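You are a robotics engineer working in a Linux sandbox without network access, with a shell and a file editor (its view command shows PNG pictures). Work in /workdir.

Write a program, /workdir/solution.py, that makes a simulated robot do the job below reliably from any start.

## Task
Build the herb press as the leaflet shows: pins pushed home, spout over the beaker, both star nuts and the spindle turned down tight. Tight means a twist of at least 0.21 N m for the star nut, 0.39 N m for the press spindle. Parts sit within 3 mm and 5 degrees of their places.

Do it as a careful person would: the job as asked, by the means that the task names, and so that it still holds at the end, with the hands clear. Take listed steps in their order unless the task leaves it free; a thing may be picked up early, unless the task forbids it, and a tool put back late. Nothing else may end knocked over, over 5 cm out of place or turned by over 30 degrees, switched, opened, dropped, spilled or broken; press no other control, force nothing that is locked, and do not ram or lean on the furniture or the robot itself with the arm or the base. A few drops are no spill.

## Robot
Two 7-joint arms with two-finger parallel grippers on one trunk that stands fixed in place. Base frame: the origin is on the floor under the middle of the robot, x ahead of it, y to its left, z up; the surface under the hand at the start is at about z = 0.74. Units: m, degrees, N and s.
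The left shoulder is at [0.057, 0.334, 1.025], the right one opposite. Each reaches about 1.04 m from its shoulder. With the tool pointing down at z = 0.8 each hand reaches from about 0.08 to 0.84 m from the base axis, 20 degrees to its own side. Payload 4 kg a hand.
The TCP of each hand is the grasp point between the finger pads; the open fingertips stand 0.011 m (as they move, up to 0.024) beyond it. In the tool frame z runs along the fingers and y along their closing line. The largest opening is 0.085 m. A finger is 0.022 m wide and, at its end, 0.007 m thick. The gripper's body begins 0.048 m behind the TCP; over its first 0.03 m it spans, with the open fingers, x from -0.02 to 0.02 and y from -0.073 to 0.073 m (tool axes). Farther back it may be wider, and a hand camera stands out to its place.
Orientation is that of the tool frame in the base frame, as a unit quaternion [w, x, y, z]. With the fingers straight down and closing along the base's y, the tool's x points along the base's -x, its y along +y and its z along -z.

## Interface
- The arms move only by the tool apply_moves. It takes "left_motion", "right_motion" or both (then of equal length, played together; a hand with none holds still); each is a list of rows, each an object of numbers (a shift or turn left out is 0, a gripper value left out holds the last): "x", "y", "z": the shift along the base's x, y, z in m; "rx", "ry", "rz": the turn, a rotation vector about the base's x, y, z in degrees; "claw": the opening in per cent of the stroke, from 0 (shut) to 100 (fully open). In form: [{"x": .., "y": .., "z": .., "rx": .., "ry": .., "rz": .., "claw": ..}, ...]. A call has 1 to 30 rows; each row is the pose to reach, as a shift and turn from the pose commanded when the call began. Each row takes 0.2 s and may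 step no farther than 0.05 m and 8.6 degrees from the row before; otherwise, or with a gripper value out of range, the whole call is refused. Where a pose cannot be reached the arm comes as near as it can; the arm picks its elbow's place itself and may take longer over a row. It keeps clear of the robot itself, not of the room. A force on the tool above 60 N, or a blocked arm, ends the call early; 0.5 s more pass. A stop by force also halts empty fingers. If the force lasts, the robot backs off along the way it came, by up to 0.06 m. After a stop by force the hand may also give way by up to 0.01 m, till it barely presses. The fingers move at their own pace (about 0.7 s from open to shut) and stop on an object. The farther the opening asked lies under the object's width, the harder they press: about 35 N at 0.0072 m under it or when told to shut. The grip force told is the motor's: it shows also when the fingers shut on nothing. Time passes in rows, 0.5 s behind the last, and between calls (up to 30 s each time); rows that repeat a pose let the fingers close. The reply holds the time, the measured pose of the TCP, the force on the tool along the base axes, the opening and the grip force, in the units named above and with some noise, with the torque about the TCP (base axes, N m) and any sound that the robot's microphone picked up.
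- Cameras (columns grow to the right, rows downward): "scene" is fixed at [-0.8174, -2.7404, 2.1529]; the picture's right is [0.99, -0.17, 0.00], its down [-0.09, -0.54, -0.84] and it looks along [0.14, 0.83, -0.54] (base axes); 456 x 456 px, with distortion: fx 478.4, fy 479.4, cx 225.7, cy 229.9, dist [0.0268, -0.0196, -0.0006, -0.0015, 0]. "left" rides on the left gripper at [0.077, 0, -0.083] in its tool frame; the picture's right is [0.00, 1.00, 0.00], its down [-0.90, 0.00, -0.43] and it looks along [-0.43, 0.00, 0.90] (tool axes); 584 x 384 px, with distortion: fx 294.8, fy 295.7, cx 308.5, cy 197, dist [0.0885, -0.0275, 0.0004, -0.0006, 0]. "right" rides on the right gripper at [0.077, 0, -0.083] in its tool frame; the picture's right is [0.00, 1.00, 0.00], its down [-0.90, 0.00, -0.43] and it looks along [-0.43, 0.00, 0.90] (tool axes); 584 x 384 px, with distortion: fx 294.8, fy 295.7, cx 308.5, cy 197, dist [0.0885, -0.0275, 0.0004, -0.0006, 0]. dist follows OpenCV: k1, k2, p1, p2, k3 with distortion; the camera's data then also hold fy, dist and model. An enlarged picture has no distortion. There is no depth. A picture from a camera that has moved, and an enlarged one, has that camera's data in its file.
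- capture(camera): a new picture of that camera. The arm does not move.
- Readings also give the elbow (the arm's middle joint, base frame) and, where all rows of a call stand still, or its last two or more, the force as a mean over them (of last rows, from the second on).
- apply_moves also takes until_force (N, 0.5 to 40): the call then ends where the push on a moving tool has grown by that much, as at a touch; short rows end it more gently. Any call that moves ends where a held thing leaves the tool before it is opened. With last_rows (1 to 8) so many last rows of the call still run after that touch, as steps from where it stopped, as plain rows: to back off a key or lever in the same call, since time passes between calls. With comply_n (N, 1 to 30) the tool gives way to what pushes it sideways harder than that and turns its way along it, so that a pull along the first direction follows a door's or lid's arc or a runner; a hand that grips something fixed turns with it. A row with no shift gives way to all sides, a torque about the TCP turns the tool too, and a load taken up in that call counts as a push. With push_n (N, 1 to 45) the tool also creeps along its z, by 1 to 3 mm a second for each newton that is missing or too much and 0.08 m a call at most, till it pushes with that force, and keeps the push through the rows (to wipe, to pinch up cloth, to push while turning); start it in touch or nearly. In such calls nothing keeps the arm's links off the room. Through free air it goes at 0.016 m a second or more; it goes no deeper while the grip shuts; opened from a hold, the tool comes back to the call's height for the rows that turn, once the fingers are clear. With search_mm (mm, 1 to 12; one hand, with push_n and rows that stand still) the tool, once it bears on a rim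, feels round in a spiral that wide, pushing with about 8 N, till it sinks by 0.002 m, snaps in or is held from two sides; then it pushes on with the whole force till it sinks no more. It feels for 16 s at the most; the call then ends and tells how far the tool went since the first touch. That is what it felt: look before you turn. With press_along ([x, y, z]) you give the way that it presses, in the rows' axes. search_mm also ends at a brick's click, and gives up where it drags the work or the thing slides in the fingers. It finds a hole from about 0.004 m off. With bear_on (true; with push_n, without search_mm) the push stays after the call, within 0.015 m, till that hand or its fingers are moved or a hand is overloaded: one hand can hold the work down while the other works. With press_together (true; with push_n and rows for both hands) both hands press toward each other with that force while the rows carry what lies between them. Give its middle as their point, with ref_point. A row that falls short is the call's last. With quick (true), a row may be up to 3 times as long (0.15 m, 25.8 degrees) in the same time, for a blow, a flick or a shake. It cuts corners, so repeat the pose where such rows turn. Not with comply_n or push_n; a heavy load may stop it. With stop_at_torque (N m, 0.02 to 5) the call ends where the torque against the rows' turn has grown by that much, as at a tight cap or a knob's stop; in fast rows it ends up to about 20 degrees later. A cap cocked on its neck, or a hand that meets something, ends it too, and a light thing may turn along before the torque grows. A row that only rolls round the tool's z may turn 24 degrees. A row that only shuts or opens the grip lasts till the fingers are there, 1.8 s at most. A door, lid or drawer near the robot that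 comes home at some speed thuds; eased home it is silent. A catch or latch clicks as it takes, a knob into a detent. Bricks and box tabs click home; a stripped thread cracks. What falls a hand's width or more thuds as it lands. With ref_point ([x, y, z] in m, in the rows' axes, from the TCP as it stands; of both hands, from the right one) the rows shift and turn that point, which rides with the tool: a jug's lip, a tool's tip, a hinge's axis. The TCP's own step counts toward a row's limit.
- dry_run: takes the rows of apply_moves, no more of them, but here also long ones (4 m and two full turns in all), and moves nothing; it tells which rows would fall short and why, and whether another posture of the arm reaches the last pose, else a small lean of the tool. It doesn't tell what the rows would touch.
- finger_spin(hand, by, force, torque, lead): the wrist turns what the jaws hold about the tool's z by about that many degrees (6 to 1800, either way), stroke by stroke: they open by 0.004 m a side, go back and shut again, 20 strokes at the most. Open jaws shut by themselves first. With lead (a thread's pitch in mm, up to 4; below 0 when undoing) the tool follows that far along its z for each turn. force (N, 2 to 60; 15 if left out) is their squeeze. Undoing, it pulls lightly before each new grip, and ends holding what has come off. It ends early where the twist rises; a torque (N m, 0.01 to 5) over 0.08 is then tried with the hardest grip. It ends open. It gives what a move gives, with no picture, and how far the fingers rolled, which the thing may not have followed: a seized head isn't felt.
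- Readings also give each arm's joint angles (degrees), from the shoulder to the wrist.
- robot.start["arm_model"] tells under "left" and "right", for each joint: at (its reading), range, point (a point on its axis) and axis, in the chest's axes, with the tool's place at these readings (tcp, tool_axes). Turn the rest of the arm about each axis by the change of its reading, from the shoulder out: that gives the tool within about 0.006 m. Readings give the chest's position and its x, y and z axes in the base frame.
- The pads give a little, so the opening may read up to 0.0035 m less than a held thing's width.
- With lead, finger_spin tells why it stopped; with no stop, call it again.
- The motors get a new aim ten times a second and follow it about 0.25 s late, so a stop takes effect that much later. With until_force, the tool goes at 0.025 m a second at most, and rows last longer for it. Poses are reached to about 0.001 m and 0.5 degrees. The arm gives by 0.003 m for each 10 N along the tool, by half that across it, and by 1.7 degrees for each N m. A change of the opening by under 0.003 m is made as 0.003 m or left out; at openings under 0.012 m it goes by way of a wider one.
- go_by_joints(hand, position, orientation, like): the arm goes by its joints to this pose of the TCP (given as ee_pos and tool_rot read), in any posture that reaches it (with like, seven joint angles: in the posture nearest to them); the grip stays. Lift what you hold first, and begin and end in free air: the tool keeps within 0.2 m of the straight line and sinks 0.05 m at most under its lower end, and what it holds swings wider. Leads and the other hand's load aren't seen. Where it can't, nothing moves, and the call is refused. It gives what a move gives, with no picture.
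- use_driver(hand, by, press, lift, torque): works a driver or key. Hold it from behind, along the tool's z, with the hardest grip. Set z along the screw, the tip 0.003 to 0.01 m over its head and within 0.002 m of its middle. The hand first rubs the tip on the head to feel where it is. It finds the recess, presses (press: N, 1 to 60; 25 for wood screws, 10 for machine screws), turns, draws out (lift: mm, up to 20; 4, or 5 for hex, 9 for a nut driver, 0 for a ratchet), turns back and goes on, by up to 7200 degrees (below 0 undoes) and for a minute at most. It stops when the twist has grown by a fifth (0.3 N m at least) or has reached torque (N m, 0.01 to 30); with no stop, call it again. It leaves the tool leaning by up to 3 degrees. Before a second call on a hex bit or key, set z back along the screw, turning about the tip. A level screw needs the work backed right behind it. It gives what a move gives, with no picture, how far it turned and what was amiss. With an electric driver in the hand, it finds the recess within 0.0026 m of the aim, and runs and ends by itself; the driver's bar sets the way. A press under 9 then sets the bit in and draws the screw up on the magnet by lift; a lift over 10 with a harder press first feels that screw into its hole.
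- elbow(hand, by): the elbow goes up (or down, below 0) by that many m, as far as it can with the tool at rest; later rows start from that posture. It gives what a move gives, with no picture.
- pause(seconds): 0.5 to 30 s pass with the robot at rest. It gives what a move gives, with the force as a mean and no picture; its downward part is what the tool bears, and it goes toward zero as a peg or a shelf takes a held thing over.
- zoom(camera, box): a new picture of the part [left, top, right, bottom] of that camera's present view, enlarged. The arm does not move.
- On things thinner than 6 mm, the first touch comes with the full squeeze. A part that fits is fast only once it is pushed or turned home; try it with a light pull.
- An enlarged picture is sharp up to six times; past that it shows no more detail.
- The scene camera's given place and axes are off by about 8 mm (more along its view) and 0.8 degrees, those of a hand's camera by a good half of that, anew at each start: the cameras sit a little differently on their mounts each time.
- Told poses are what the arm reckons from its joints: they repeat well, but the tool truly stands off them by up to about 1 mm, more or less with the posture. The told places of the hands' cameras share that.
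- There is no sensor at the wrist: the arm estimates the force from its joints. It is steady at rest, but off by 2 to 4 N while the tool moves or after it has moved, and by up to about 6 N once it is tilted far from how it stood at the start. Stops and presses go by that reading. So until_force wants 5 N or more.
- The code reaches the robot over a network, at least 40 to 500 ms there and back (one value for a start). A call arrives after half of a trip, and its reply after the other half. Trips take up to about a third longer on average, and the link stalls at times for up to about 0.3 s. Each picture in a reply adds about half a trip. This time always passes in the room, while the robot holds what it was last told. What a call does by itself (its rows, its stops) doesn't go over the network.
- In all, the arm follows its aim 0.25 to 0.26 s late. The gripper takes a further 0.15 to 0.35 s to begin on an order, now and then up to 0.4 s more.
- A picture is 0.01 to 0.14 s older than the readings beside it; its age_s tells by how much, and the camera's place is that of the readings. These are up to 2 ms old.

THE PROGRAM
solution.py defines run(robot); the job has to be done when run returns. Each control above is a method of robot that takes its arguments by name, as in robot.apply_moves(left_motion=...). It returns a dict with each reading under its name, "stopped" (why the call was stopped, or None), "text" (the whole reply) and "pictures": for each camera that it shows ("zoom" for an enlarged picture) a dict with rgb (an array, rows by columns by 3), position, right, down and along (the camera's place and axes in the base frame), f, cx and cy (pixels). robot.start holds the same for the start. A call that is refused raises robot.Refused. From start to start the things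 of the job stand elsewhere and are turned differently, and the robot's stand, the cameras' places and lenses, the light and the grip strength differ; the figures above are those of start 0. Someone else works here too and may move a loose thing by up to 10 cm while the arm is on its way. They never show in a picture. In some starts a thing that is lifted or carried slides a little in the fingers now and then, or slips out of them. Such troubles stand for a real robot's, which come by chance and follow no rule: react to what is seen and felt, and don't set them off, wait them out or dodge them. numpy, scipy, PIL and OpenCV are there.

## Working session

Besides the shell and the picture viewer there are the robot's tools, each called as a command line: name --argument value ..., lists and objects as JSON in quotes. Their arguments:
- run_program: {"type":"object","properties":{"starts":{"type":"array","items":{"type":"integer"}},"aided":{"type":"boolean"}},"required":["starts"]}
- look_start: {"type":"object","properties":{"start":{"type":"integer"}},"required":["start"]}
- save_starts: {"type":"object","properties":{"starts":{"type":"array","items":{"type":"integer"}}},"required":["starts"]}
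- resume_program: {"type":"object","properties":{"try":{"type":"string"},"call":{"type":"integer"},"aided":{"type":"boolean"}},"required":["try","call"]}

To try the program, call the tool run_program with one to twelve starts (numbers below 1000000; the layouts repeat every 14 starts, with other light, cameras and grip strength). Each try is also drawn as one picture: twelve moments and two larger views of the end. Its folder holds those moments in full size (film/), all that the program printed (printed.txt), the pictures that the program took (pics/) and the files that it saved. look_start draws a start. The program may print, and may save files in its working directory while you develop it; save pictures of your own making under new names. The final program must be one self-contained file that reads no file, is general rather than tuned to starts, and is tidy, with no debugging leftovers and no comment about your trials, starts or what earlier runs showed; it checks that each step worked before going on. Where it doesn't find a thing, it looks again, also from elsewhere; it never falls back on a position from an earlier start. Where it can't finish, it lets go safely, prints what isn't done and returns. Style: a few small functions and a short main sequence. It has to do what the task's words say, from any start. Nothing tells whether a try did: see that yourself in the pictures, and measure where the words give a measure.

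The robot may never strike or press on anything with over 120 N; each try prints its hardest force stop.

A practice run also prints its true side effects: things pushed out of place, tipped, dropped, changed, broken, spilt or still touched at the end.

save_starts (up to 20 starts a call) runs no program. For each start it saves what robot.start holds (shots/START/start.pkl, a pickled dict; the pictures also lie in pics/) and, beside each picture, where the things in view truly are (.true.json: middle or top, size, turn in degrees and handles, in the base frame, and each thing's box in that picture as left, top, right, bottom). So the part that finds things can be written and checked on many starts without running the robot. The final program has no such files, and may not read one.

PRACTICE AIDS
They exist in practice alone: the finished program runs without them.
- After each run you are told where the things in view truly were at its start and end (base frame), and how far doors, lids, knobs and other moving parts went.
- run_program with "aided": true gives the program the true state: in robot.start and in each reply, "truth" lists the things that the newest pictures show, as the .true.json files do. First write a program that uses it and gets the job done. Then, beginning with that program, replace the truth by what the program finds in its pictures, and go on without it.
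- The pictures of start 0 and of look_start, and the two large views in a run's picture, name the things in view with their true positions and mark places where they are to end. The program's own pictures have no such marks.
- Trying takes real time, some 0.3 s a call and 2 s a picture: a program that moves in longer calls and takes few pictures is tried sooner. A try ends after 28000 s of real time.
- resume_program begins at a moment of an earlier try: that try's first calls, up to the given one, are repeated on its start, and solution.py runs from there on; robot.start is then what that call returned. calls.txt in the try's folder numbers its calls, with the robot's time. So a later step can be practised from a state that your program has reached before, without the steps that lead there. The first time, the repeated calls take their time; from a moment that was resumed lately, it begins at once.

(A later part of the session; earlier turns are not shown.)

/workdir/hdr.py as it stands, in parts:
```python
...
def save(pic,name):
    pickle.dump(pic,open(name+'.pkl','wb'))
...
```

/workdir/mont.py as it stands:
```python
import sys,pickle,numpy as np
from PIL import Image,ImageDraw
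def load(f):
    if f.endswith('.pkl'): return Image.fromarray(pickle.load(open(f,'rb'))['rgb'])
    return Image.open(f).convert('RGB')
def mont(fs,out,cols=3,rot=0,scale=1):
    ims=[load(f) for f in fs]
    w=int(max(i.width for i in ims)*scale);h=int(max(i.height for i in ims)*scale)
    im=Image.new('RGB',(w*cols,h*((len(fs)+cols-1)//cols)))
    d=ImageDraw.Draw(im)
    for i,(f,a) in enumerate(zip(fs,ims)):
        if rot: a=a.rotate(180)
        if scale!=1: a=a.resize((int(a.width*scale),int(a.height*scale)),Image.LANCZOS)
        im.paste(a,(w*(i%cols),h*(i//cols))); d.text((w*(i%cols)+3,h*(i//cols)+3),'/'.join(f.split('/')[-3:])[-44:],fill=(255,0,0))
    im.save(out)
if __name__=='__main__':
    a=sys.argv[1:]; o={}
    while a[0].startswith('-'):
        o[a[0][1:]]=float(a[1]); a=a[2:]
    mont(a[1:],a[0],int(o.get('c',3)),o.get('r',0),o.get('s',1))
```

```bash
cd /workdir; python3 -c "
import pickle,numpy as np
for s in range(14):
    d=pickle.load(open(f'shots/{s}/start.pkl','rb'))
    print(s,d['chest position'],d['arm_model']['left']['point'][0],d['left_ee_pos'],d['left_joint angles'][2::2],d['right_ee_pos'],d['right_joint angles'][2::2],[ (round(d['pictures'][c]['f']),d['pictures'][c]['rgb'].shape[:2]) for c in ('left','right')], (d['pictures']['left']['position']-d['left_ee_pos']).round(3))
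"
mkdir -p src
cat > src/a_geom.py <<'EOF'
import cv2
import numpy as np
from scipy import ndimage
from scipy.spatial.transform import Rotation

TABLE = 0.74
UP = np.array([0.0, 0.0, 1.0])


def frame(pos=(0, 0, 0), turn=(0, 0, 0)):
    """A pose as a 4 x 4 matrix, from a place and a rotation vector in degrees."""
    pose = np.eye(4)
    pose[:3, :3] = cv2.Rodrigues(np.radians(np.asarray(turn, float)))[0]
    pose[:3, 3] = pos
    return pose


def yawed(yaw, pos=(0, 0, 0)):
    return frame(pos, (0, 0, yaw))


def inverse(pose):
    out = np.eye(4)
    out[:3, :3] = pose[:3, :3].T
    out[:3, 3] = -pose[:3, :3].T @ pose[:3, 3]
    return out


def apply(pose, points):
    return np.asarray(points) @ pose[:3, :3].T + pose[:3, 3]


def turn_of(pose):
    return Rotation.from_matrix(pose[:3, :3]).as_rotvec(degrees=True)


def yaw_of(pose):
    return np.degrees(np.arctan2(pose[1, 0], pose[0, 0]))


def wrap(angle, period=360):
    return (angle + period / 2) % period - period / 2


def unit(vectors):
    return vectors / np.maximum(np.linalg.norm(vectors, axis=-1, keepdims=True), 1e-12)


DOWN = frame(turn=(0, 180, 0))


def tool_pose(state):
    """The pose for a state: x, y, z, the lean as a turn about x and y, and the yaw."""
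    return frame(state[:3], (state[3], state[4], 0)) @ yawed(state[5]) @ DOWN


def tool_state(pose, near_yaw=0.0):
    axis = np.cross(-UP, pose[:3, 2])
    lean = unit(axis) * np.degrees(np.arctan2(np.linalg.norm(axis), -pose[2, 2]))
    yaw = yaw_of(frame(turn=-lean) @ pose @ DOWN)
    return np.r_[pose[:3, 3], lean[:2], near_yaw + wrap(yaw - near_yaw)]
EOF
cat > dev0.py <<'EOF'
import pickle
CAM=np.array([.077,0,-.083])
class Hand:
    def __init__(s,robot,name):
        s.robot,s.name=robot,name; s.side=1 if name=='left' else -1
        s.state=np.zeros(6); s.read(robot.start)
    def read(s,o,yaw=None):
        s.o=o; w,x,y,z=o[s.name+'_tool_rot']; s.pose=np.eye(4); s.pose[:3,:3]=Rotation.from_quat([x,y,z,w]).as_matrix(); s.pose[:3,3]=o[s.name+'_ee_pos']
        s.state=tool_state(s.pose,s.state[5] if yaw is None else yaw)
    def go(s,*states,claw=None,step=.04,**k):
        path=[];a=s.state
        for b in states:
            b=np.array(b,float);d=b-a
            n=int(np.ceil(max(1,np.linalg.norm(d[:3])/step,(np.linalg.norm(d[3:5])+abs(d[5]))/8)))
            path+=[a+d*(i+1)/n for i in range(n)];a=b
        for i in range(0,len(path),20):
            rows=[]
            for q in path[i:i+20]:
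                T=tool_pose(q); rows.append(dict(zip(['x','y','z','rx','ry','rz'],map(float,np.r_[q[:3]-s.pose[:3,3],turn_of(T@inverse(s.pose))]))))
                if claw is not None: rows[-1]['claw']=claw
            o=s.robot.apply_moves(**{s.name+'_motion':rows},**k); s.read(o,q[5])
            if o['stopped'] or 'reach' in o['text']: print('!!',s.name,o['stopped'],[l for l in o['text'].split('\n') if 'reach' in l]); break
        return o
    def shot(s,name,box=(0,0,584,384)):
        p=s.robot.zoom(camera=s.name,box=list(box))['pictures']['zoom']; p['tool']=s.pose; p['hand']=s.name; p['width']=s.o[s.name+'_gripper_width']; p['joints']=s.o[s.name+'_joint angles']
        pickle.dump(p,open(name+'.pkl','wb')); return p
def view(P,yaw,lean,az,dist,a=15):
    q=np.r_[0,0,0,lean*np.sin(np.radians(az)),-lean*np.cos(np.radians(az)),yaw]; T=tool_pose(q); a=np.radians(a)
    q[:3]=np.array(P)-T[:3,:3]@(np.array([-np.sin(a),0,np.cos(a)])*dist+CAM); return q
EOF
cat src/a_geom.py dev0.py > solution.py; cat >> solution.py <<'EOF'
def run(robot):
    L,Rr=Hand(robot,'left'),Hand(robot,'right')
    truth={t['name']:t for t in robot.start['truth']}
    B=np.array(truth['herb press base']['centre']); B[2]=.76
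    for h in (L,Rr): h.go(np.r_[h.state[:2],1.1,0,0,0],[.4,.42*h.side,1.1,0,0,0])
    for h in (L,Rr):
        for i,(x,y) in enumerate([(.42,.38),(.42,.10),(.62,.10),(.62,.42)]):
            h.go([x,y*h.side,1.1,0,-25,180*h.side]); h.shot(f'sv_{h.name}{i}')
        az=np.degrees(np.arctan2(B[1]-.33*h.side,B[0]-.06))
        for i,(u,lean) in enumerate([(280,25),(180,35),(180,15),(70,25)]):
            q=view(B,az+u*h.side,lean,az,.36); h.go(q); e1=h.state-q; h.go(q); print(h.name,(e1*[1e3,1e3,1e3,1,1,1]).round(1),((h.state-q)*[1e3,1e3,1e3,1,1,1]).round(1),h.o[h.name+'_joint angles'])
            h.shot(f'cal_{h.name}{i}',(130,30,470,260))
        h.go([.4,.42*h.side,1.1,0,0,90*h.side])
    if abs(B[0]-.565)<.003 and abs(B[1]-.1)<.01 :
        L.go([.5,.2,1.1,0,0,180])
        Rr.go([.45,-.3,1.2,0,0,-270]); Rr.go(view([.5,.2,1.18],-270,64.6,90,.5,25.4))
        for yaw,claws in ((180,(100,)),(90,(100,60,30,0)),(270,(100,))):
            for c in claws:
                L.go([.5,.2,1.1,0,0,yaw],claw=c);L.go(*[[.5,.2,1.1,0,0,yaw]]*3)
                p=Rr.shot(f'g_{yaw}_{c}',(180,100,440,280)); p['other']=L.pose; p['ow']=L.o['left_gripper_width']; pickle.dump(p,open(f'g_{yaw}_{c}.pkl','wb'))
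EOF
```

```text
0 [-0.0001, 0.0, 1.0248] [0.06, 0.33, -0.1284] [0.5006, 0.3236, 1.0335] [-60.2, 26.2, 155.3] [0.4488, -0.1003, 1.0505] [-31.2, 11.8, 139.0] [(295, (384, 584)), (295, (384, 584))] [-0.076  0.     0.083]
1 [-0.0002, -0.0, 1.0248] [0.06, 0.33, -0.1284] [0.4773, 0.2594, 0.9992] [-28.6, 10.4, 160.4] [0.5043, -0.2026, 1.0498] [-48.6, 21.2, 145.8] [(295, (384, 584)), (295, (384, 584))] [-0.075 -0.     0.083]
2 [-0.0001, 0.0, 1.0249] [0.06, 0.33, -0.1284] [0.4024, 0.2214, 1.0971] [-76.4, 19.3, 141.3] [0.4301, -0.1618, 1.0908] [-47.2, 13.5, 142.5] [(295, (384, 584)), (295, (384, 584))] [-0.075  0.     0.083]
3 [-0.0001, -0.0, 1.0247] [0.06, 0.33, -0.1284] [0.4572, 0.0491, 0.9946] [-19.5, 9.5, 136.8] [0.4722, -0.2693, 1.053] [-76.3, 32.1, 140.7] [(295, (384, 584)), (295, (384, 584))] [-0.077 -0.001  0.083]
4 [0.0, -0.0001, 1.0247] [0.06, 0.33, -0.1284] [0.5016, 0.208, 1.0025] [-40.3, 18.3, 148.2] [0.4168, -0.1939, 1.0745] [-50.5, 12.0, 146.7] [(295, (384, 584)), (295, (384, 584))] [-0.078 -0.001  0.083]
5 [-0.0001, 0.0002, 1.0246] [0.06, 0.33, -0.1284] [0.4418, 0.1267, 1.0647] [-31.3, 10.4, 142.3] [0.4853, -0.2437, 1.0478] [-63.6, 26.6, 143.9] [(295, (384, 584)), (295, (384, 584))] [-0.076 -0.001  0.083]
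6 [-0.0001, -0.0, 1.0249] [0.06, 0.33, -0.1284] [0.4492, 0.0977, 1.0929] [-24.2, 8.6, 141.8] [0.4554, -0.2979, 1.0821] [-82.6, 31.4, 143.3] [(295, (384, 584)), (295, (384, 584))] [-0.077  0.001  0.083]
7 [0.0, -0.0, 1.0248] [0.06, 0.33, -0.1284] [0.4305, 0.1628, 1.0872] [-38.3, 10.3, 145.6] [0.485, -0.2454, 1.0231] [-68.2, 31.0, 139.8] [(295, (384, 584)), (295, (384, 584))] [-0.076 -0.001  0.083]
8 [-0.0, 0.0003, 1.0249] [0.06, 0.33, -0.1284] [0.5385, 0.0735, 1.0952] [-20.0, 11.3, 145.1] [0.4369, -0.3226, 1.0687] [-91.1, 35.2, 141.0] [(295, (384, 584)), (295, (384, 584))] [-0.078 -0.001  0.083]
9 [-0.0002, 0.0001, 1.0248] [0.06, 0.33, -0.1284] [0.5211, 0.1534, 1.0043] [-41.4, 21.6, 141.6] [0.5458, -0.3081, 0.997] [-62.0, 34.6, 149.2] [(295, (384, 584)), (295, (384, 584))] [-0.076  0.001  0.083]
10 [-0.0, 0.0001, 1.0248] [0.06, 0.33, -0.1284] [0.5238, 0.1441, 1.0129] [-42.2, 22.3, 140.6] [0.4667, -0.2794, 1.0569] [-78.2, 32.0, 141.4] [(295, (384, 584)), (295, (384, 584))] [-0.076 -0.001  0.083]
11 [-0.0, 0.0, 1.0248] [0.06, 0.33, -0.1284] [0.4502, 0.0932, 1.0545] [-22.1, 8.3, 141.6] [0.5069, -0.3691, 1.0156] [51.4, -20.3, -155.3] [(295, (384, 584)), (295, (384, 584))] [-0.076  0.001  0.083]
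12 [-0.0001, 0.0001, 1.0249] [0.06, 0.33, -0.1284] [0.5147, 0.1721, 1.0217] [-39.4, 18.8, 145.3] [0.4695, -0.2741, 1.0055] [-75.1, 34.7, 138.3] [(295, (384, 584)), (295, (384, 584))] [-0.076 -0.001  0.083]
13 [0.0, 0.0, 1.0251] [0.06, 0.33, -0.1284] [0.472, 0.2691, 1.0222] [-76.3, 34.5, 138.1] [0.433, -0.155, 1.0655] [-43.3, 13.1, 142.1] [(295, (384, 584)), (295, (384, 584))] [-0.077  0.001  0.083]
```

run_program --starts '[0,3]' --aided true

```text
start 0: the program ran to its end; ended at 128 s after 69 calls; force stops 0; side effects: none; picture: runs/007_start0/film.png
truly, at the start (base frame, m): steel upright middle [0.653, 0.509, 0.838], turned -81.0 degrees; locking pin middle [0.478, -0.28, 0.757], turned -109.0 degrees; steel upright middle [0.662, 0.455, 0.838], turned -81.0 degrees; locking pin middle [0.46, -0.333, 0.757], turned -109.0 degrees; small beaker middle [0.415, -0.012, 0.765], turned 7.0 degrees; juice pan middle [0.591, -0.12, 0.756], turned -95.0 degrees; perforated basket middle [0.611, -0.25, 0.775], turned 106.0 degrees; pressure plate middle [0.438, -0.144, 0.756], turned -110.0 degrees; press crossbar middle [0.374, 0.134, 0.748], turned -102.0 degrees; star nut middle [0.599, 0.266, 0.75], turned -150.0 degrees; star nut middle [0.773, 0.265, 0.75], turned 130.0 degrees; press spindle middle [0.502, 0.419, 0.751], turned -108.0 degrees; drilled rest middle [0.666, 0.425, 0.76], turned -81.0 degrees; herb press base middle [0.565, 0.1, 0.774], turned -90.0 degrees; pin cradle middle [0.464, -0.305, 0.749], turned -109.0 degrees
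truly, at the end (base frame, m): steel upright middle [0.653, 0.509, 0.838], turned -81.0 degrees; locking pin middle [0.478, -0.28, 0.757], turned -109.0 degrees; steel upright middle [0.662, 0.455, 0.838], turned -81.0 degrees; locking pin middle [0.46, -0.333, 0.757], turned -109.0 degrees; small beaker middle [0.415, -0.012, 0.765], turned 7.0 degrees; juice pan middle [0.591, -0.12, 0.756], turned -95.0 degrees; perforated basket middle [0.611, -0.25, 0.775], turned 106.0 degrees; pressure plate middle [0.438, -0.144, 0.756], turned -110.0 degrees; press crossbar middle [0.374, 0.134, 0.748], turned -102.0 degrees; star nut middle [0.599, 0.266, 0.75], turned -150.0 degrees; star nut middle [0.773, 0.265, 0.75], turned 130.0 degrees; press spindle middle [0.502, 0.419, 0.751], turned -108.0 degrees; herb press base middle [0.565, 0.1, 0.774], turned -90.0 degrees; drilled rest middle [0.666, 0.425, 0.76], turned -81.0 degrees
left [-0.2 -0.3 -0.3  0.4  0.   0.4] [-0.4 -0.5  0.7  0.2  0.2 -0.2] [-106.3, -60.7, -60.8, 114.1, -74.9, 94.3, -26.4]
left [ 0.3  0.3  0.1 -0.2  0.6 -0.2] [ 0.3  0.1  0.1  0.1 -0.3  0.4] [-94.8, -54.3, -61.3, 129.7, -80.4, 78.7, 81.3]
left [-0.5 -0.  -0.8  0.1  0.3 -0.1] [ 0.5 -0.5  0.5 -0.2 -0.  -0.1] [-111.2, -55.2, -74.8, 91.0, -66.5, 93.1, 53.8]
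left [-0.5  0.4 -0.6 -0.2  0.2 -0.5] [-0.3 -0.4  0.9  0.1  0.1  0.4] [-90.9, -38.7, -78.4, 114.6, -59.9, 62.8, 166.7]
right [-0.1  0.5 -0.2 -0.   0.2 -0.1] [ 0.2  0.1  0.3  0.2  0.2 -0. ] [-98.3, -62.4, -71.8, 96.3, -81.9, 91.1, -39.7]
right [ 0.  -0.5  0.2  0.3  0.   0.2] [ 0.  -0.2 -0.1  0.1 -0.1 -0.3] [-89.5, -61.6, -70.9, 113.1, -89.4, 82.0, 70.0]
right [ 0.3 -0.4 -0.1 -0.3  0.1  0.2] [-0.4  0.3 -0.3  0.1 -0.2  0.3] [-107.8, -61.3, -79.4, 68.7, -76.3, 97.7, 41.5]
right [-0.2  0.4  0.  -0.1 -0.2 -0.3] [ 0.2  0.1 -0.2 -0.  -0.1 -0.1] [-91.6, -54.2, -81.0, 97.0, -73.6, 78.1, 164.5]

start 3: the program ran to its end; ended at 73 s after 46 calls; force stops 0; side effects: none; picture: runs/007_start3/film.png
truly, at the start (base frame, m): steel upright middle [0.78, 0.339, 0.838], turned -108.0 degrees; locking pin middle [0.595, -0.398, 0.757], turned -104.0 degrees; steel upright middle [0.763, 0.287, 0.838], turned -108.0 degrees; locking pin middle [0.582, -0.452, 0.757], turned -104.0 degrees; small beaker middle [0.521, -0.138, 0.765], turned 174.0 degrees; juice pan middle [0.769, -0.257, 0.756], turned 100.0 degrees; perforated basket middle [0.745, -0.457, 0.775], turned 59.0 degrees; pressure plate middle [0.597, -0.24, 0.756], turned 86.0 degrees; press crossbar middle [0.495, 0.121, 0.748], turned -116.0 degrees; star nut middle [0.497, -0.047, 0.75], turned 135.0 degrees; star nut middle [0.54, 0.267, 0.75], turned -80.0 degrees; press spindle middle [0.804, 0.007, 0.751], turned 84.0 degrees; herb press base middle [0.666, -0.05, 0.774], turned -90.0 degrees; pin cradle middle [0.583, -0.425, 0.749], turned -103.0 degrees; drilled rest middle [0.754, 0.258, 0.76], turned -108.0 degrees
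truly, at the end (base frame, m): steel upright middle [0.78, 0.339, 0.838], turned -108.0 degrees; locking pin middle [0.595, -0.398, 0.757], turned -104.0 degrees; steel upright middle [0.763, 0.287, 0.838], turned -108.0 degrees; locking pin middle [0.582, -0.452, 0.757], turned -104.0 degrees; small beaker middle [0.521, -0.138, 0.765], turned 174.0 degrees; juice pan middle [0.769, -0.257, 0.756], turned 100.0 degrees; perforated basket middle [0.745, -0.457, 0.775], turned 59.0 degrees; pressure plate middle [0.597, -0.24, 0.756], turned 86.0 degrees; press crossbar middle [0.495, 0.121, 0.748], turned -116.0 degrees; star nut middle [0.497, -0.047, 0.75], turned 135.0 degrees; star nut middle [0.54, 0.267, 0.75], turned -80.0 degrees; press spindle middle [0.804, 0.007, 0.751], turned 84.0 degrees; pin cradle middle [0.583, -0.425, 0.749], turned -103.0 degrees
left [-0.   0.4  0.6  0.2 -0.2  0.1] [-0.3 -0.5 -0.2  0.4 -0.2  0.1] [-110.3, -62.3, -77.5, 86.4, -82.4, 87.6, -47.0]
left [-0.2 -0.1 -0.4  0.4  0.4 -0.2] [ 0.7 -0.1 -0.4  0.  -0.   0.5] [-101.7, -61.4, -77.0, 103.9, -90.3, 78.1, 63.7]
left [-0.6 -0.  -0.4  0.1 -0.1  0. ] [ 0.2 -0.3  1.1 -0.2 -0.3 -0. ] [-123.1, -61.6, -85.3, 54.4, -77.1, 96.8, 32.5]
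left [ 0.3 -0.3  0.2  0.2 -0.1 -0.3] [ 0.3 -0.2 -0.1  0.2 -0.  -0.1] [-105.7, -56.4, -85.3, 86.8, -75.0, 78.8, 158.8]
right [ 0.1 -0.7  0.3  0.1 -0.1  0.2] [ 0.5  0.2  0.8  0.1  0.1 -0.2] [-119.3, -31.1, -116.9, 95.6, -46.4, 51.6, -58.4]
right [-0.5 -0.8 -0.2 -0.1 -0.1 -0.1] [ 0.1  0.3 -0.1  0.1  0.   0.3] [-130.5, -17.0, -144.1, 112.9, -39.3, 22.3, 39.7]
right [-0.1 -0.  -0.6 -0.1  0.  -0.3] [ 0.  -0.2  0.4  0.1  0.1  0.1] [-137.8, -36.5, -141.1, 67.7, -27.3, 68.8, 19.8]
right [ 0.4  0.3  0.3  0.3 -0.4  0.4] [ 0.3  0.2  0.2 -0.4  0.3 -0.3] [-134.8, -21.8, -150.3, 96.5, -19.5, 40.9, 127.2]
```

```bash
cd /workdir; cat > /tmp/fk.py <<'EOF'
import pickle,numpy as np
exec(open('src/a_geom.py').read())
d=pickle.load(open('shots/0/start.pkl','rb'))
def fk(m,q):
    T=np.eye(4);pts=[]
    for a,p,at,qq in zip(m['axis'],m['point'],m['at'],q):
        pts.append(apply(T,p)); T=T@frame(p,np.array(a)*(qq-at))@frame(-np.array(p))
    return np.array(pts)+[0,0,1.025],apply(T,m['tcp'])+[0,0,1.025]
for h,q in [('left',[-106.3,-60.7,-60.8,114.1,-74.9,94.3,-26.4]),('left',[-123.1,-61.6,-85.3,54.4,-77.1,96.8,32.5]),('right',[-98.3,-62.4,-71.8,96.3,-81.9,91.1,-39.7]),('right',[-137.8,-36.5,-141.1,67.7,-27.3,68.8,19.8]),('left',[0]*7),('right',[0]*7),('left',[0,30,0,80,0,70,0]),('right',[0,30,0,80,0,70,0])]:
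    p,t=fk(d['arm_model'][h],q); print(h,p[[1,3,5]].round(3).tolist(),t.round(3))
for i in range(4):
  for h in ('left','right'):
    print(h,pickle.load(open(f'runs/007_start0/sv_{h}{i}.pkl','rb'))['joints'])
EOF
python3 /tmp/fk.py; cd runs/007_start0;  python3 ../../mont.py ../../v/a.png sv_left[02].pkl sv_right[13].pkl cal_left[013].pkl g_*.pkl
```

```text
left [[0.055, 0.328, 1.025], [0.156, -0.027, 1.226], [0.349, 0.214, 1.281]] [0.467 0.161 1.   ]
left [[0.056, 0.327, 1.025], [0.254, 0.011, 1.22], [0.552, 0.021, 1.319]] [ 0.622 -0.022  1.021]
right [[0.055, -0.329, 1.025], [0.105, 0.043, 1.215], [0.39, -0.072, 1.28]] [0.489 0.013 0.999]
right [[0.056, -0.326, 1.025], [0.237, -0.147, 1.361], [0.546, -0.107, 1.32]] [ 0.618 -0.072  1.021]
left [[0.06, 0.335, 1.025], [0.06, 0.335, 1.446], [0.06, 0.329, 1.76]] [0.06  0.329 2.07 ]
right [[0.06, -0.335, 1.025], [0.06, -0.335, 1.446], [0.06, -0.329, 1.76]] [ 0.06  -0.329  2.07 ]
left [[0.06, 0.335, 1.025], [0.27, 0.335, 1.389], [0.566, 0.329, 1.282]] [0.566 0.329 0.972]
right [[0.06, -0.335, 1.025], [0.27, -0.335, 1.389], [0.566, -0.329, 1.282]] [ 0.566 -0.329  0.972]
left [-103.6, -28.7, -53.5, 109.8, -43.8, 74.0, 57.6]
right [-101.1, -26.5, -54.1, 109.3, -41.3, 72.2, 54.7]
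left [-85.8, -56.0, -53.2, 98.5, -57.2, 91.3, 23.5]
right [-84.7, -55.3, -54.1, 98.5, -56.2, 89.7, 22.6]
left [-117.8, -55.4, -74.9, 68.9, -67.7, 90.2, 16.4]
right [-117.7, -54.8, -75.6, 69.2, -67.3, 89.6, 16.5]
left [-149.6, -45.4, -82.8, 79.1, -67.2, 88.6, 54.5]
right [-149.0, -44.2, -84.3, 79.4, -65.6, 86.8, 53.9]
```

View /workdir/v/a.png

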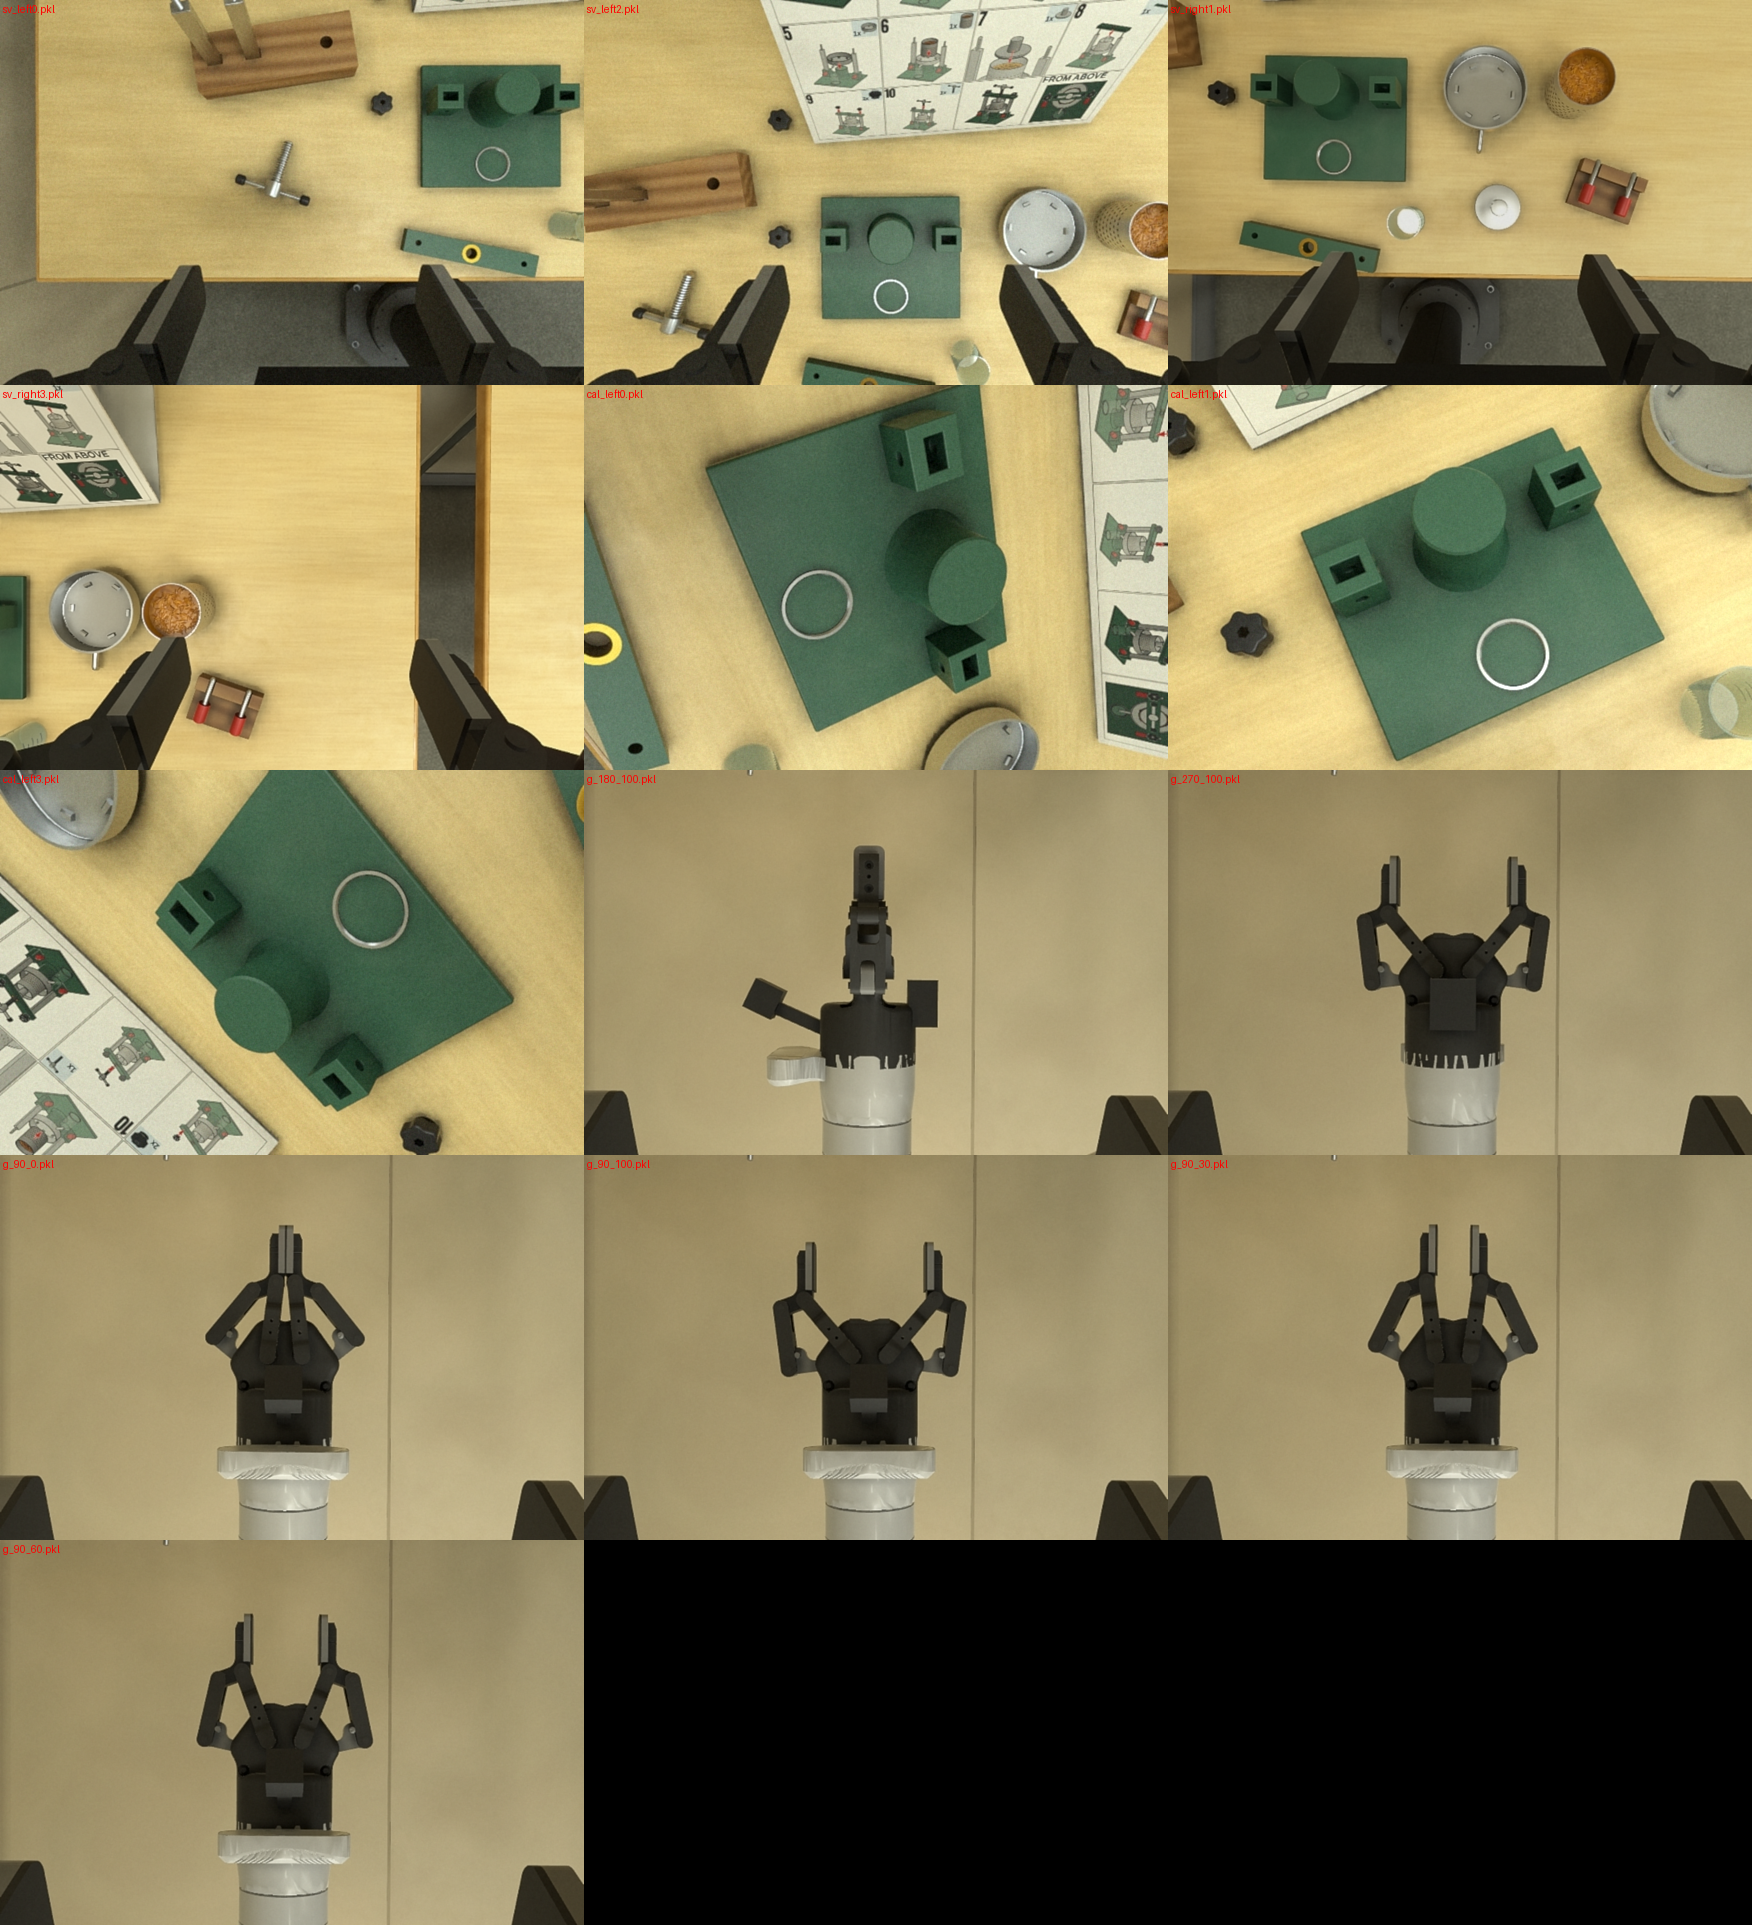

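```bash
cd /workdir; cat > src/b_solid.py <<'EOF'


class Solid:
    """A box, or a cylinder along its own z. Sizes are in mm. A flat one is only a mark to be seen."""

    def __init__(self, size, at, turn=(0, 0, 0), tint=None, bore=0, lobes=0, rims=True):
        self.round = len(size) == 2
        self.half = np.array([size[0], size[-2], size[-1]]) / 2000
        self.pose = frame(np.array(at) / 1000, turn)
        self.back = inverse(self.pose)
        self.tint, self.bore, self.lobes, self.rims = tint, bore / 2000, lobes / 1000, rims
        self.mark = size[-1] == 0

    def distance(self, points):
        p = apply(self.back, points)
        gaps = np.abs(p) - self.half
        if self.round:
            radius = np.hypot(p[:, 0], p[:, 1])
            wall = np.maximum(radius - self.half[0], self.bore - radius if self.bore else -1)
            gaps = np.c_[wall, gaps[:, 2]]
        return np.linalg.norm(np.maximum(gaps, 0), axis=1) + np.minimum(gaps.max(axis=1), 0)

    def hides(self, eye, points):
        """Which of the points it screens from the eye."""
        start = apply(self.back, eye)
        way = apply(self.back, points) - start
        way[np.abs(way) < 1e-9] = 1e-9
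        half = self.half - [self.lobes * 2, self.lobes * 2, 0] - 0.0003
        ends = np.array([(-half - start) / way, (half - start) / way])
        enter, leave = np.maximum(ends.min(axis=0).max(axis=1), 0), np.minimum(ends.max(axis=0).min(axis=1), 1)
        if not self.round:
            return enter < leave
        flat = (way[:, :2] ** 2).sum(axis=1)
        middle = -way[:, :2] @ start[:2] / flat
        miss = start[:2] @ start[:2] - middle ** 2 * flat
        outer, inner = (np.sqrt(np.maximum(r ** 2 - miss, 0) / flat) for r in (half[0], self.bore + 0.0003))
        enter, leave = np.maximum(enter, middle - outer), np.minimum(leave, middle + outer)
        through_bore = (self.bore > 0) & (enter >= middle - inner) & (leave <= middle + inner)
        return (enter < leave) & ~through_bore

    def edges(self, eye, step):
        """Points on its edges and on its outline as seen from the eye, with their directions."""
        curves = []
        radius, _, height = self.half
        if self.round:
            angle = np.linspace(0, 2 * np.pi, max(16, int(2 * np.pi * radius / step)) + 1)
            sizes = [radius - self.lobes * (1 - np.cos(6 * angle))] + [self.bore] * (self.bore > 0)
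            for z in {-height, height} if self.rims else ():
                curves += [np.c_[r * np.cos(angle), r * np.sin(angle), np.full(len(angle), z)] for r in sizes]
            x, y, _ = apply(self.back, eye)
            if np.hypot(x, y) > 1.5 * radius and height and not self.lobes:
                for a in np.arctan2(y, x) + np.array([-1, 1]) * np.arccos(radius / np.hypot(x, y)):
                    end = np.array([radius * np.cos(a), radius * np.sin(a), height])
                    curves.append(np.linspace(end * [1, 1, -1], end, int(2 * height / step) + 3))
        else:
            corners = {(x, y, z) for x in (-1, 1) for y in (-1, 1) for z in ((0,) if self.mark else (-1, 1))}
            for corner in sorted(corners):
                for axis in np.flatnonzero(np.array(corner) < 0):
                    start = corner * self.half
                    end = np.where(np.arange(3) == axis, -start, start)
                    curves.append(np.linspace(start, end, int(2 * self.half[axis] / step) + 3))
        points = np.vstack([(c[1:] + c[:-1]) / 2 for c in curves] + [np.zeros((0, 3))])
        ways = np.vstack([unit(np.diff(c, axis=0)) for c in curves] + [np.zeros((0, 3))])
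        return apply(self.pose, points), ways @ self.pose[:3, :3].T

    def skin(self, step):
        """Points all over its surface."""
        axes = [np.linspace(-h, h, int(np.ceil(2 * h / step)) + 1) for h in self.half]
        grid = np.stack(np.meshgrid(*axes), axis=-1).reshape(-1, 3)
        grid = grid[np.isclose(np.abs(grid), self.half).any(axis=1)]
        if self.round:
            radius = np.maximum(np.hypot(grid[:, 0], grid[:, 1]), 1e-9)
            wanted = np.maximum(np.abs(grid[:, :2]).max(axis=1), self.bore)
            grid[:, :2] *= (wanted / radius)[:, None]
        return apply(self.pose, grid)


class Thing:
    """A rigid thing made of solids, at a pose."""

    def __init__(self, kind, solids, pose=None):
        self.kind, self.solids = kind, solids
        self.pose = np.eye(4) if pose is None else pose
        self.body = [s for s in solids if not s.mark]

    def hides(self, eye, points):
        back = inverse(self.pose)
        return np.any([s.hides(apply(back, eye), apply(back, points)) for s in self.body], axis=0)

    def edges(self, eye, step, others=()):
        """Its edge points that the eye can see and their directions, in its own frame."""
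        points, ways = [], []
        for solid in self.solids:
            p, w = solid.edges(apply(inverse(self.pose), eye), step)
            keep = np.ones(len(p), bool)
            for other in self.body:
                if other is not solid and not solid.mark:
                    keep &= other.distance(p) > 0.0002
            points.append(p[keep])
            ways.append(w[keep])
        points, ways = np.vstack(points), np.vstack(ways)
        for thing in (self, *others):
            seen = ~thing.hides(eye, apply(self.pose, points))
            points, ways = points[seen], ways[seen]
        return points, ways
EOF
cat > src/d_vision.py <<'EOF'


class Picture:
    """An undistorted picture; `mount` corrects the told place of the camera."""

    def __init__(self, data, mount, screens=()):
        self.rgb, self.f, self.centre = data["rgb"], data["f"], np.array([data["cx"], data["cy"]])
        self.told = np.eye(4)
        self.told[:3, :3] = Rotation.from_matrix(np.c_[data["right"], data["down"], data["along"]]).as_matrix()
        self.told[:3, 3] = data["position"]
        self.mount, self.screens = mount, list(screens)
        lab = cv2.cvtColor(self.rgb.astype(np.float32) / 255, cv2.COLOR_RGB2Lab) * np.float32([1, 1.5, 1.5])
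        self.lab = cv2.GaussianBlur(lab, (0, 0), 0.8)

    @property
    def pose(self):
        return self.told @ self.mount

    @property
    def eye(self):
        return self.pose[:3, 3]

    def project(self, points):
        p = apply(inverse(self.pose), points)
        return self.centre + self.f * p[..., :2] / np.maximum(p[..., 2:], 1e-3)

    def on_level(self, pixels, z):
        """Where the rays of these pixels meet the height z."""
        rays = np.c_[(pixels - self.centre) / self.f, np.ones(len(pixels))] @ self.pose[:3, :3].T
        return self.eye + rays * ((z - self.eye[2]) / rays[:, 2:])

    def scale(self, point):
        """Pixels per metre at that point."""
        return self.f / max(apply(inverse(self.pose), point)[2], 0.02)

    def shows(self, pixels, margin=3):
        return np.all((pixels >= margin) & (pixels < np.array(self.rgb.shape[1::-1]) - margin), axis=-1)


def sample(image, pixels):
    flat = pixels.reshape(len(pixels), -1, 2).astype(np.float32)
    values = cv2.remap(image, flat, None, cv2.INTER_LINEAR, borderMode=cv2.BORDER_REPLICATE)
    return values.reshape(pixels.shape[:-1] + image.shape[2:])


def outline(thing, picture, others=(), gap=4):
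    """The thing's visible edge points, in its own frame, with their pixels and normals."""
    step = max(gap / picture.scale(thing.pose[:3, 3]), 0.001)
    points, ways = thing.edges(picture.eye, step, [*others, *picture.screens])
    pixels = picture.project(apply(thing.pose, points))
    along = picture.project(apply(thing.pose, points + ways * step)) - pixels
    keep = picture.shows(pixels) & (np.linalg.norm(along, axis=1) > 0.3 * gap)
    return points[keep], pixels[keep], unit(along[keep])[:, ::-1] * [1, -1]


def match(thing, picture, reach, others=()):
    """For each edge point of the thing, the nearest strong edge of the picture within some pixels."""
    points, pixels, normals = outline(thing, picture, others)
    if not len(points):
        return points, pixels, normals, np.zeros(0), np.zeros(0)
    offsets = np.arange(-np.ceil(2 * reach) - 1, np.ceil(2 * reach) + 1.1, 0.5)
    across = pixels[:, None] + offsets[:, None] * normals[:, None]
    colours = np.mean([sample(picture.lab, across + k * (normals[:, ::-1] * [1, -1])[:, None])
                       for k in (-1.5, 0, 1.5)], axis=0)
    slope = np.linalg.norm(colours[:, 2:] - colours[:, :-2], axis=2)
    before, here, after = slope[:, :-2], slope[:, 1:-1], slope[:, 2:]
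    offsets = offsets[2:-2]
    worth = np.where((here >= before) & (here > after), np.sqrt(here), 0) * np.exp(-0.5 * (offsets / reach) ** 2)
    best = np.arange(len(points)), worth.argmax(axis=1)
    shift = offsets[best[1]] + 0.25 * (before - after)[best] / np.minimum((before + after - 2 * here)[best], -1e-6)
    weight = np.clip((here[best] - 0.6) / 2, 0, 1) * (worth[best] > 0)
    shift = np.where(weight > 0, shift, 2 * reach)
    return points, pixels + shift[:, None] * normals, normals, weight, shift


def equations(thing, picture, matches, tolerance):
    """The misses of matched edges in pixels, their weights, and how they change as the points move."""
    points, pixels, normals, weight, _ = matches
    places = apply(thing.pose, points)
    miss = ((pixels - picture.project(places)) * normals).sum(axis=1)
    local = apply(inverse(picture.pose), places)
    pull = np.c_[normals, -(normals * local[:, :2]).sum(axis=1) / local[:, 2]] * picture.f / local[:, 2:]
    weight = weight / (1 + (miss / tolerance) ** 2) ** 2 / tolerance ** 2
    return miss, weight, places, pull @ picture.pose[:3, :3].T


def lever(axes, places, pull):
    """How the misses change per metre and degree of a shift and turn in these axes."""
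    return np.c_[pull @ axes[:3, :3], np.radians(np.cross(places - axes[:3, 3], pull) @ axes[:3, :3])]


def fit(thing, pictures, spread, axes=None, others=(), reach=0.002):
    """Move the thing onto its edges in the pictures, as far as it may in each of six ways.

    Returns the share of its edge points that then lie on an edge."""
    axes = yawed(0, thing.pose[:3, 3]) if axes is None else axes
    start, spread, moved = thing.pose, np.asarray(spread, float), np.zeros(6)
    for share in (1, 0.7, 0.5, 0.3, 0.2, 0.1):
        ranges = [max(share * reach * p.scale(thing.pose[:3, 3]), 1.5) for p in pictures]
        matches = [match(thing, p, r, others) for p, r in zip(pictures, ranges)]
        for _ in range(3):
            normal, aim = np.eye(6), -moved
            for picture, found, tolerance in zip(pictures, matches, ranges):
                miss, weight, places, pull = equations(thing, picture, found, tolerance)
                change = lever(axes, places, pull) * spread
                normal += change.T * weight @ change
                aim += change.T * weight @ miss
            moved = moved + np.linalg.solve(normal, aim)
            thing.pose = axes @ frame(*np.split(moved * spread, 2)) @ inverse(axes) @ start
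    hits = np.concatenate([found[3] * (np.abs(found[4]) < r) for found, r in zip(matches, ranges)])
    return hits.sum() / max(len(hits), 20)
EOF
cat > devlib.py <<'EOF'
import pickle,glob,sys
from PIL import Image
for f in ['a_geom','b_solid','d_vision']: exec(open(f'/workdir/src/{f}.py').read())
from scipy.optimize import least_squares
np.set_printoptions(precision=4,suppress=True,linewidth=170)
def overlay(pic,things,scale=1,others=()):
    im=cv2.resize(pic.rgb,None,fx=scale,fy=scale,interpolation=cv2.INTER_CUBIC)
    for t in things:
        _,px,_=outline(t,pic,others)
        for u,v in ((px+.5)*scale-.5): cv2.circle(im,(int(round(u*16)),int(round(v*16))),10,(255,0,255),-1,cv2.LINE_AA,4)
    return im
def sheet(ims,out,cols=3):
    h=max(i.shape[0] for i in ims);w=max(i.shape[1] for i in ims)
    o=np.zeros((h*((len(ims)+cols-1)//cols),w*cols,3),np.uint8)
    for k,i in enumerate(ims): o[h*(k//cols):h*(k//cols)+i.shape[0],w*(k%cols):w*(k%cols)+i.shape[1]]=i
    Image.fromarray(o).save(out)
def ld(f): return pickle.load(open(f,'rb'))
def ortho(pic,origin,ex,ey,w,h,res=.0002):
    """rectify on a plane; grid lines each 10 mm"""
    a=np.arange(-w/2,w/2,res);b=np.arange(h/2,-h/2,-res)
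    P=np.array(origin)+a[None,:,None]*np.array(ex)+b[:,None,None]*np.array(ey)
    im=sample(pic.rgb,pic.project(P)).copy()
    g=im.copy()
    for v in np.arange(-.3,.3,.01):
        c=(255,255,0) if abs(v)<1e-6 else (255,0,255)
        cv2.line(g,(int(round((v+w/2)/res)),0),(int(round((v+w/2)/res)),9999),c,1); cv2.line(g,(0,int(round((h/2-v)/res))),(9999,int(round((h/2-v)/res))),c,1)
    return cv2.addWeighted(im,.7,g,.3,0)
EOF
cat > /tmp/m1.py <<'EOF'
exec(open('/workdir/devlib.py').read())
def base(d):
    S=[Solid((d['L'],d['W'],d['t']),(d['cx'],0,d['t']/2)),Solid((d['pd'],d['ph']-d['t']),(0,0,(d['ph']+d['t'])/2)),Solid((d['ro'],0),(d['rx'],0,d['rz'])),Solid((d['ri'],0),(d['rx'],0,d['rz']))]
    for s in (-1,1):
        S+=[Solid((d['sx'],d['sy'],d['sh']-d['t']),(0,s*d['y'],(d['sh']+d['t'])/2)),Solid((d['hx'],d['hy'],0),(0,s*d['y'],d['sh'])),Solid((d['hd'],0),(-d['sx']/2,s*d['y'],d['hz']),(0,90,0))]
    return S
d=dict(L=185,W=210,t=8,cx=-34.5,pd=58,ph=68,ro=51,ri=45,rx=-88,rz=11,sx=28,sy=36,sh=48,y=80,hx=13,hy=21,hd=10,hz=34)
pics=[Picture(ld(f'runs/007_start0/cal_{h}{i}.pkl'),np.eye(4)) for h in ('left','right') for i in range(4)]
ims=[]
for p in pics:
    t=Thing('base',base(d),yawed(0,(.6,.1,.74)))
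    print(fit(t,[p],[.01,.01,0,0,0,2],reach=.008),fit(t,[p],[.005,.005,.005,1,1,1],reach=.002),t.pose[:3,3],turn_of(t.pose))
    ims.append(overlay(p,[t],1.5))
sheet(ims[:4],'v/a.png',2)
EOF
python3 /tmp/m1.py
```

```text
0.68031615 0.6965311 [0.6014 0.0914 0.739 ] [-0.6972 -1.0079  0.0517]
0.44846365 0.7178235 [0.5944 0.0999 0.7352] [-0.126   0.0544  0.1064]
0.6101692 0.767587 [0.5927 0.1009 0.7388] [ 0.2723 -1.3969  0.1025]
0.66124725 0.66546905 [0.6026 0.1067 0.7394] [ 0.2796 -0.7776  0.1196]
0.50779027 0.625235 [0.6001 0.1001 0.7419] [ 0.6535 -0.4698 -0.6185]
0.63221884 0.72458977 [0.5989 0.1017 0.7416] [ 0.8171 -0.7069 -0.6459]
0.5892355 0.72521263 [0.5982 0.1015 0.7429] [ 0.5559 -1.409  -0.6425]
0.60665065 0.6411129 [0.5967 0.0997 0.741 ] [ 0.686  -0.6563 -0.5228]
```

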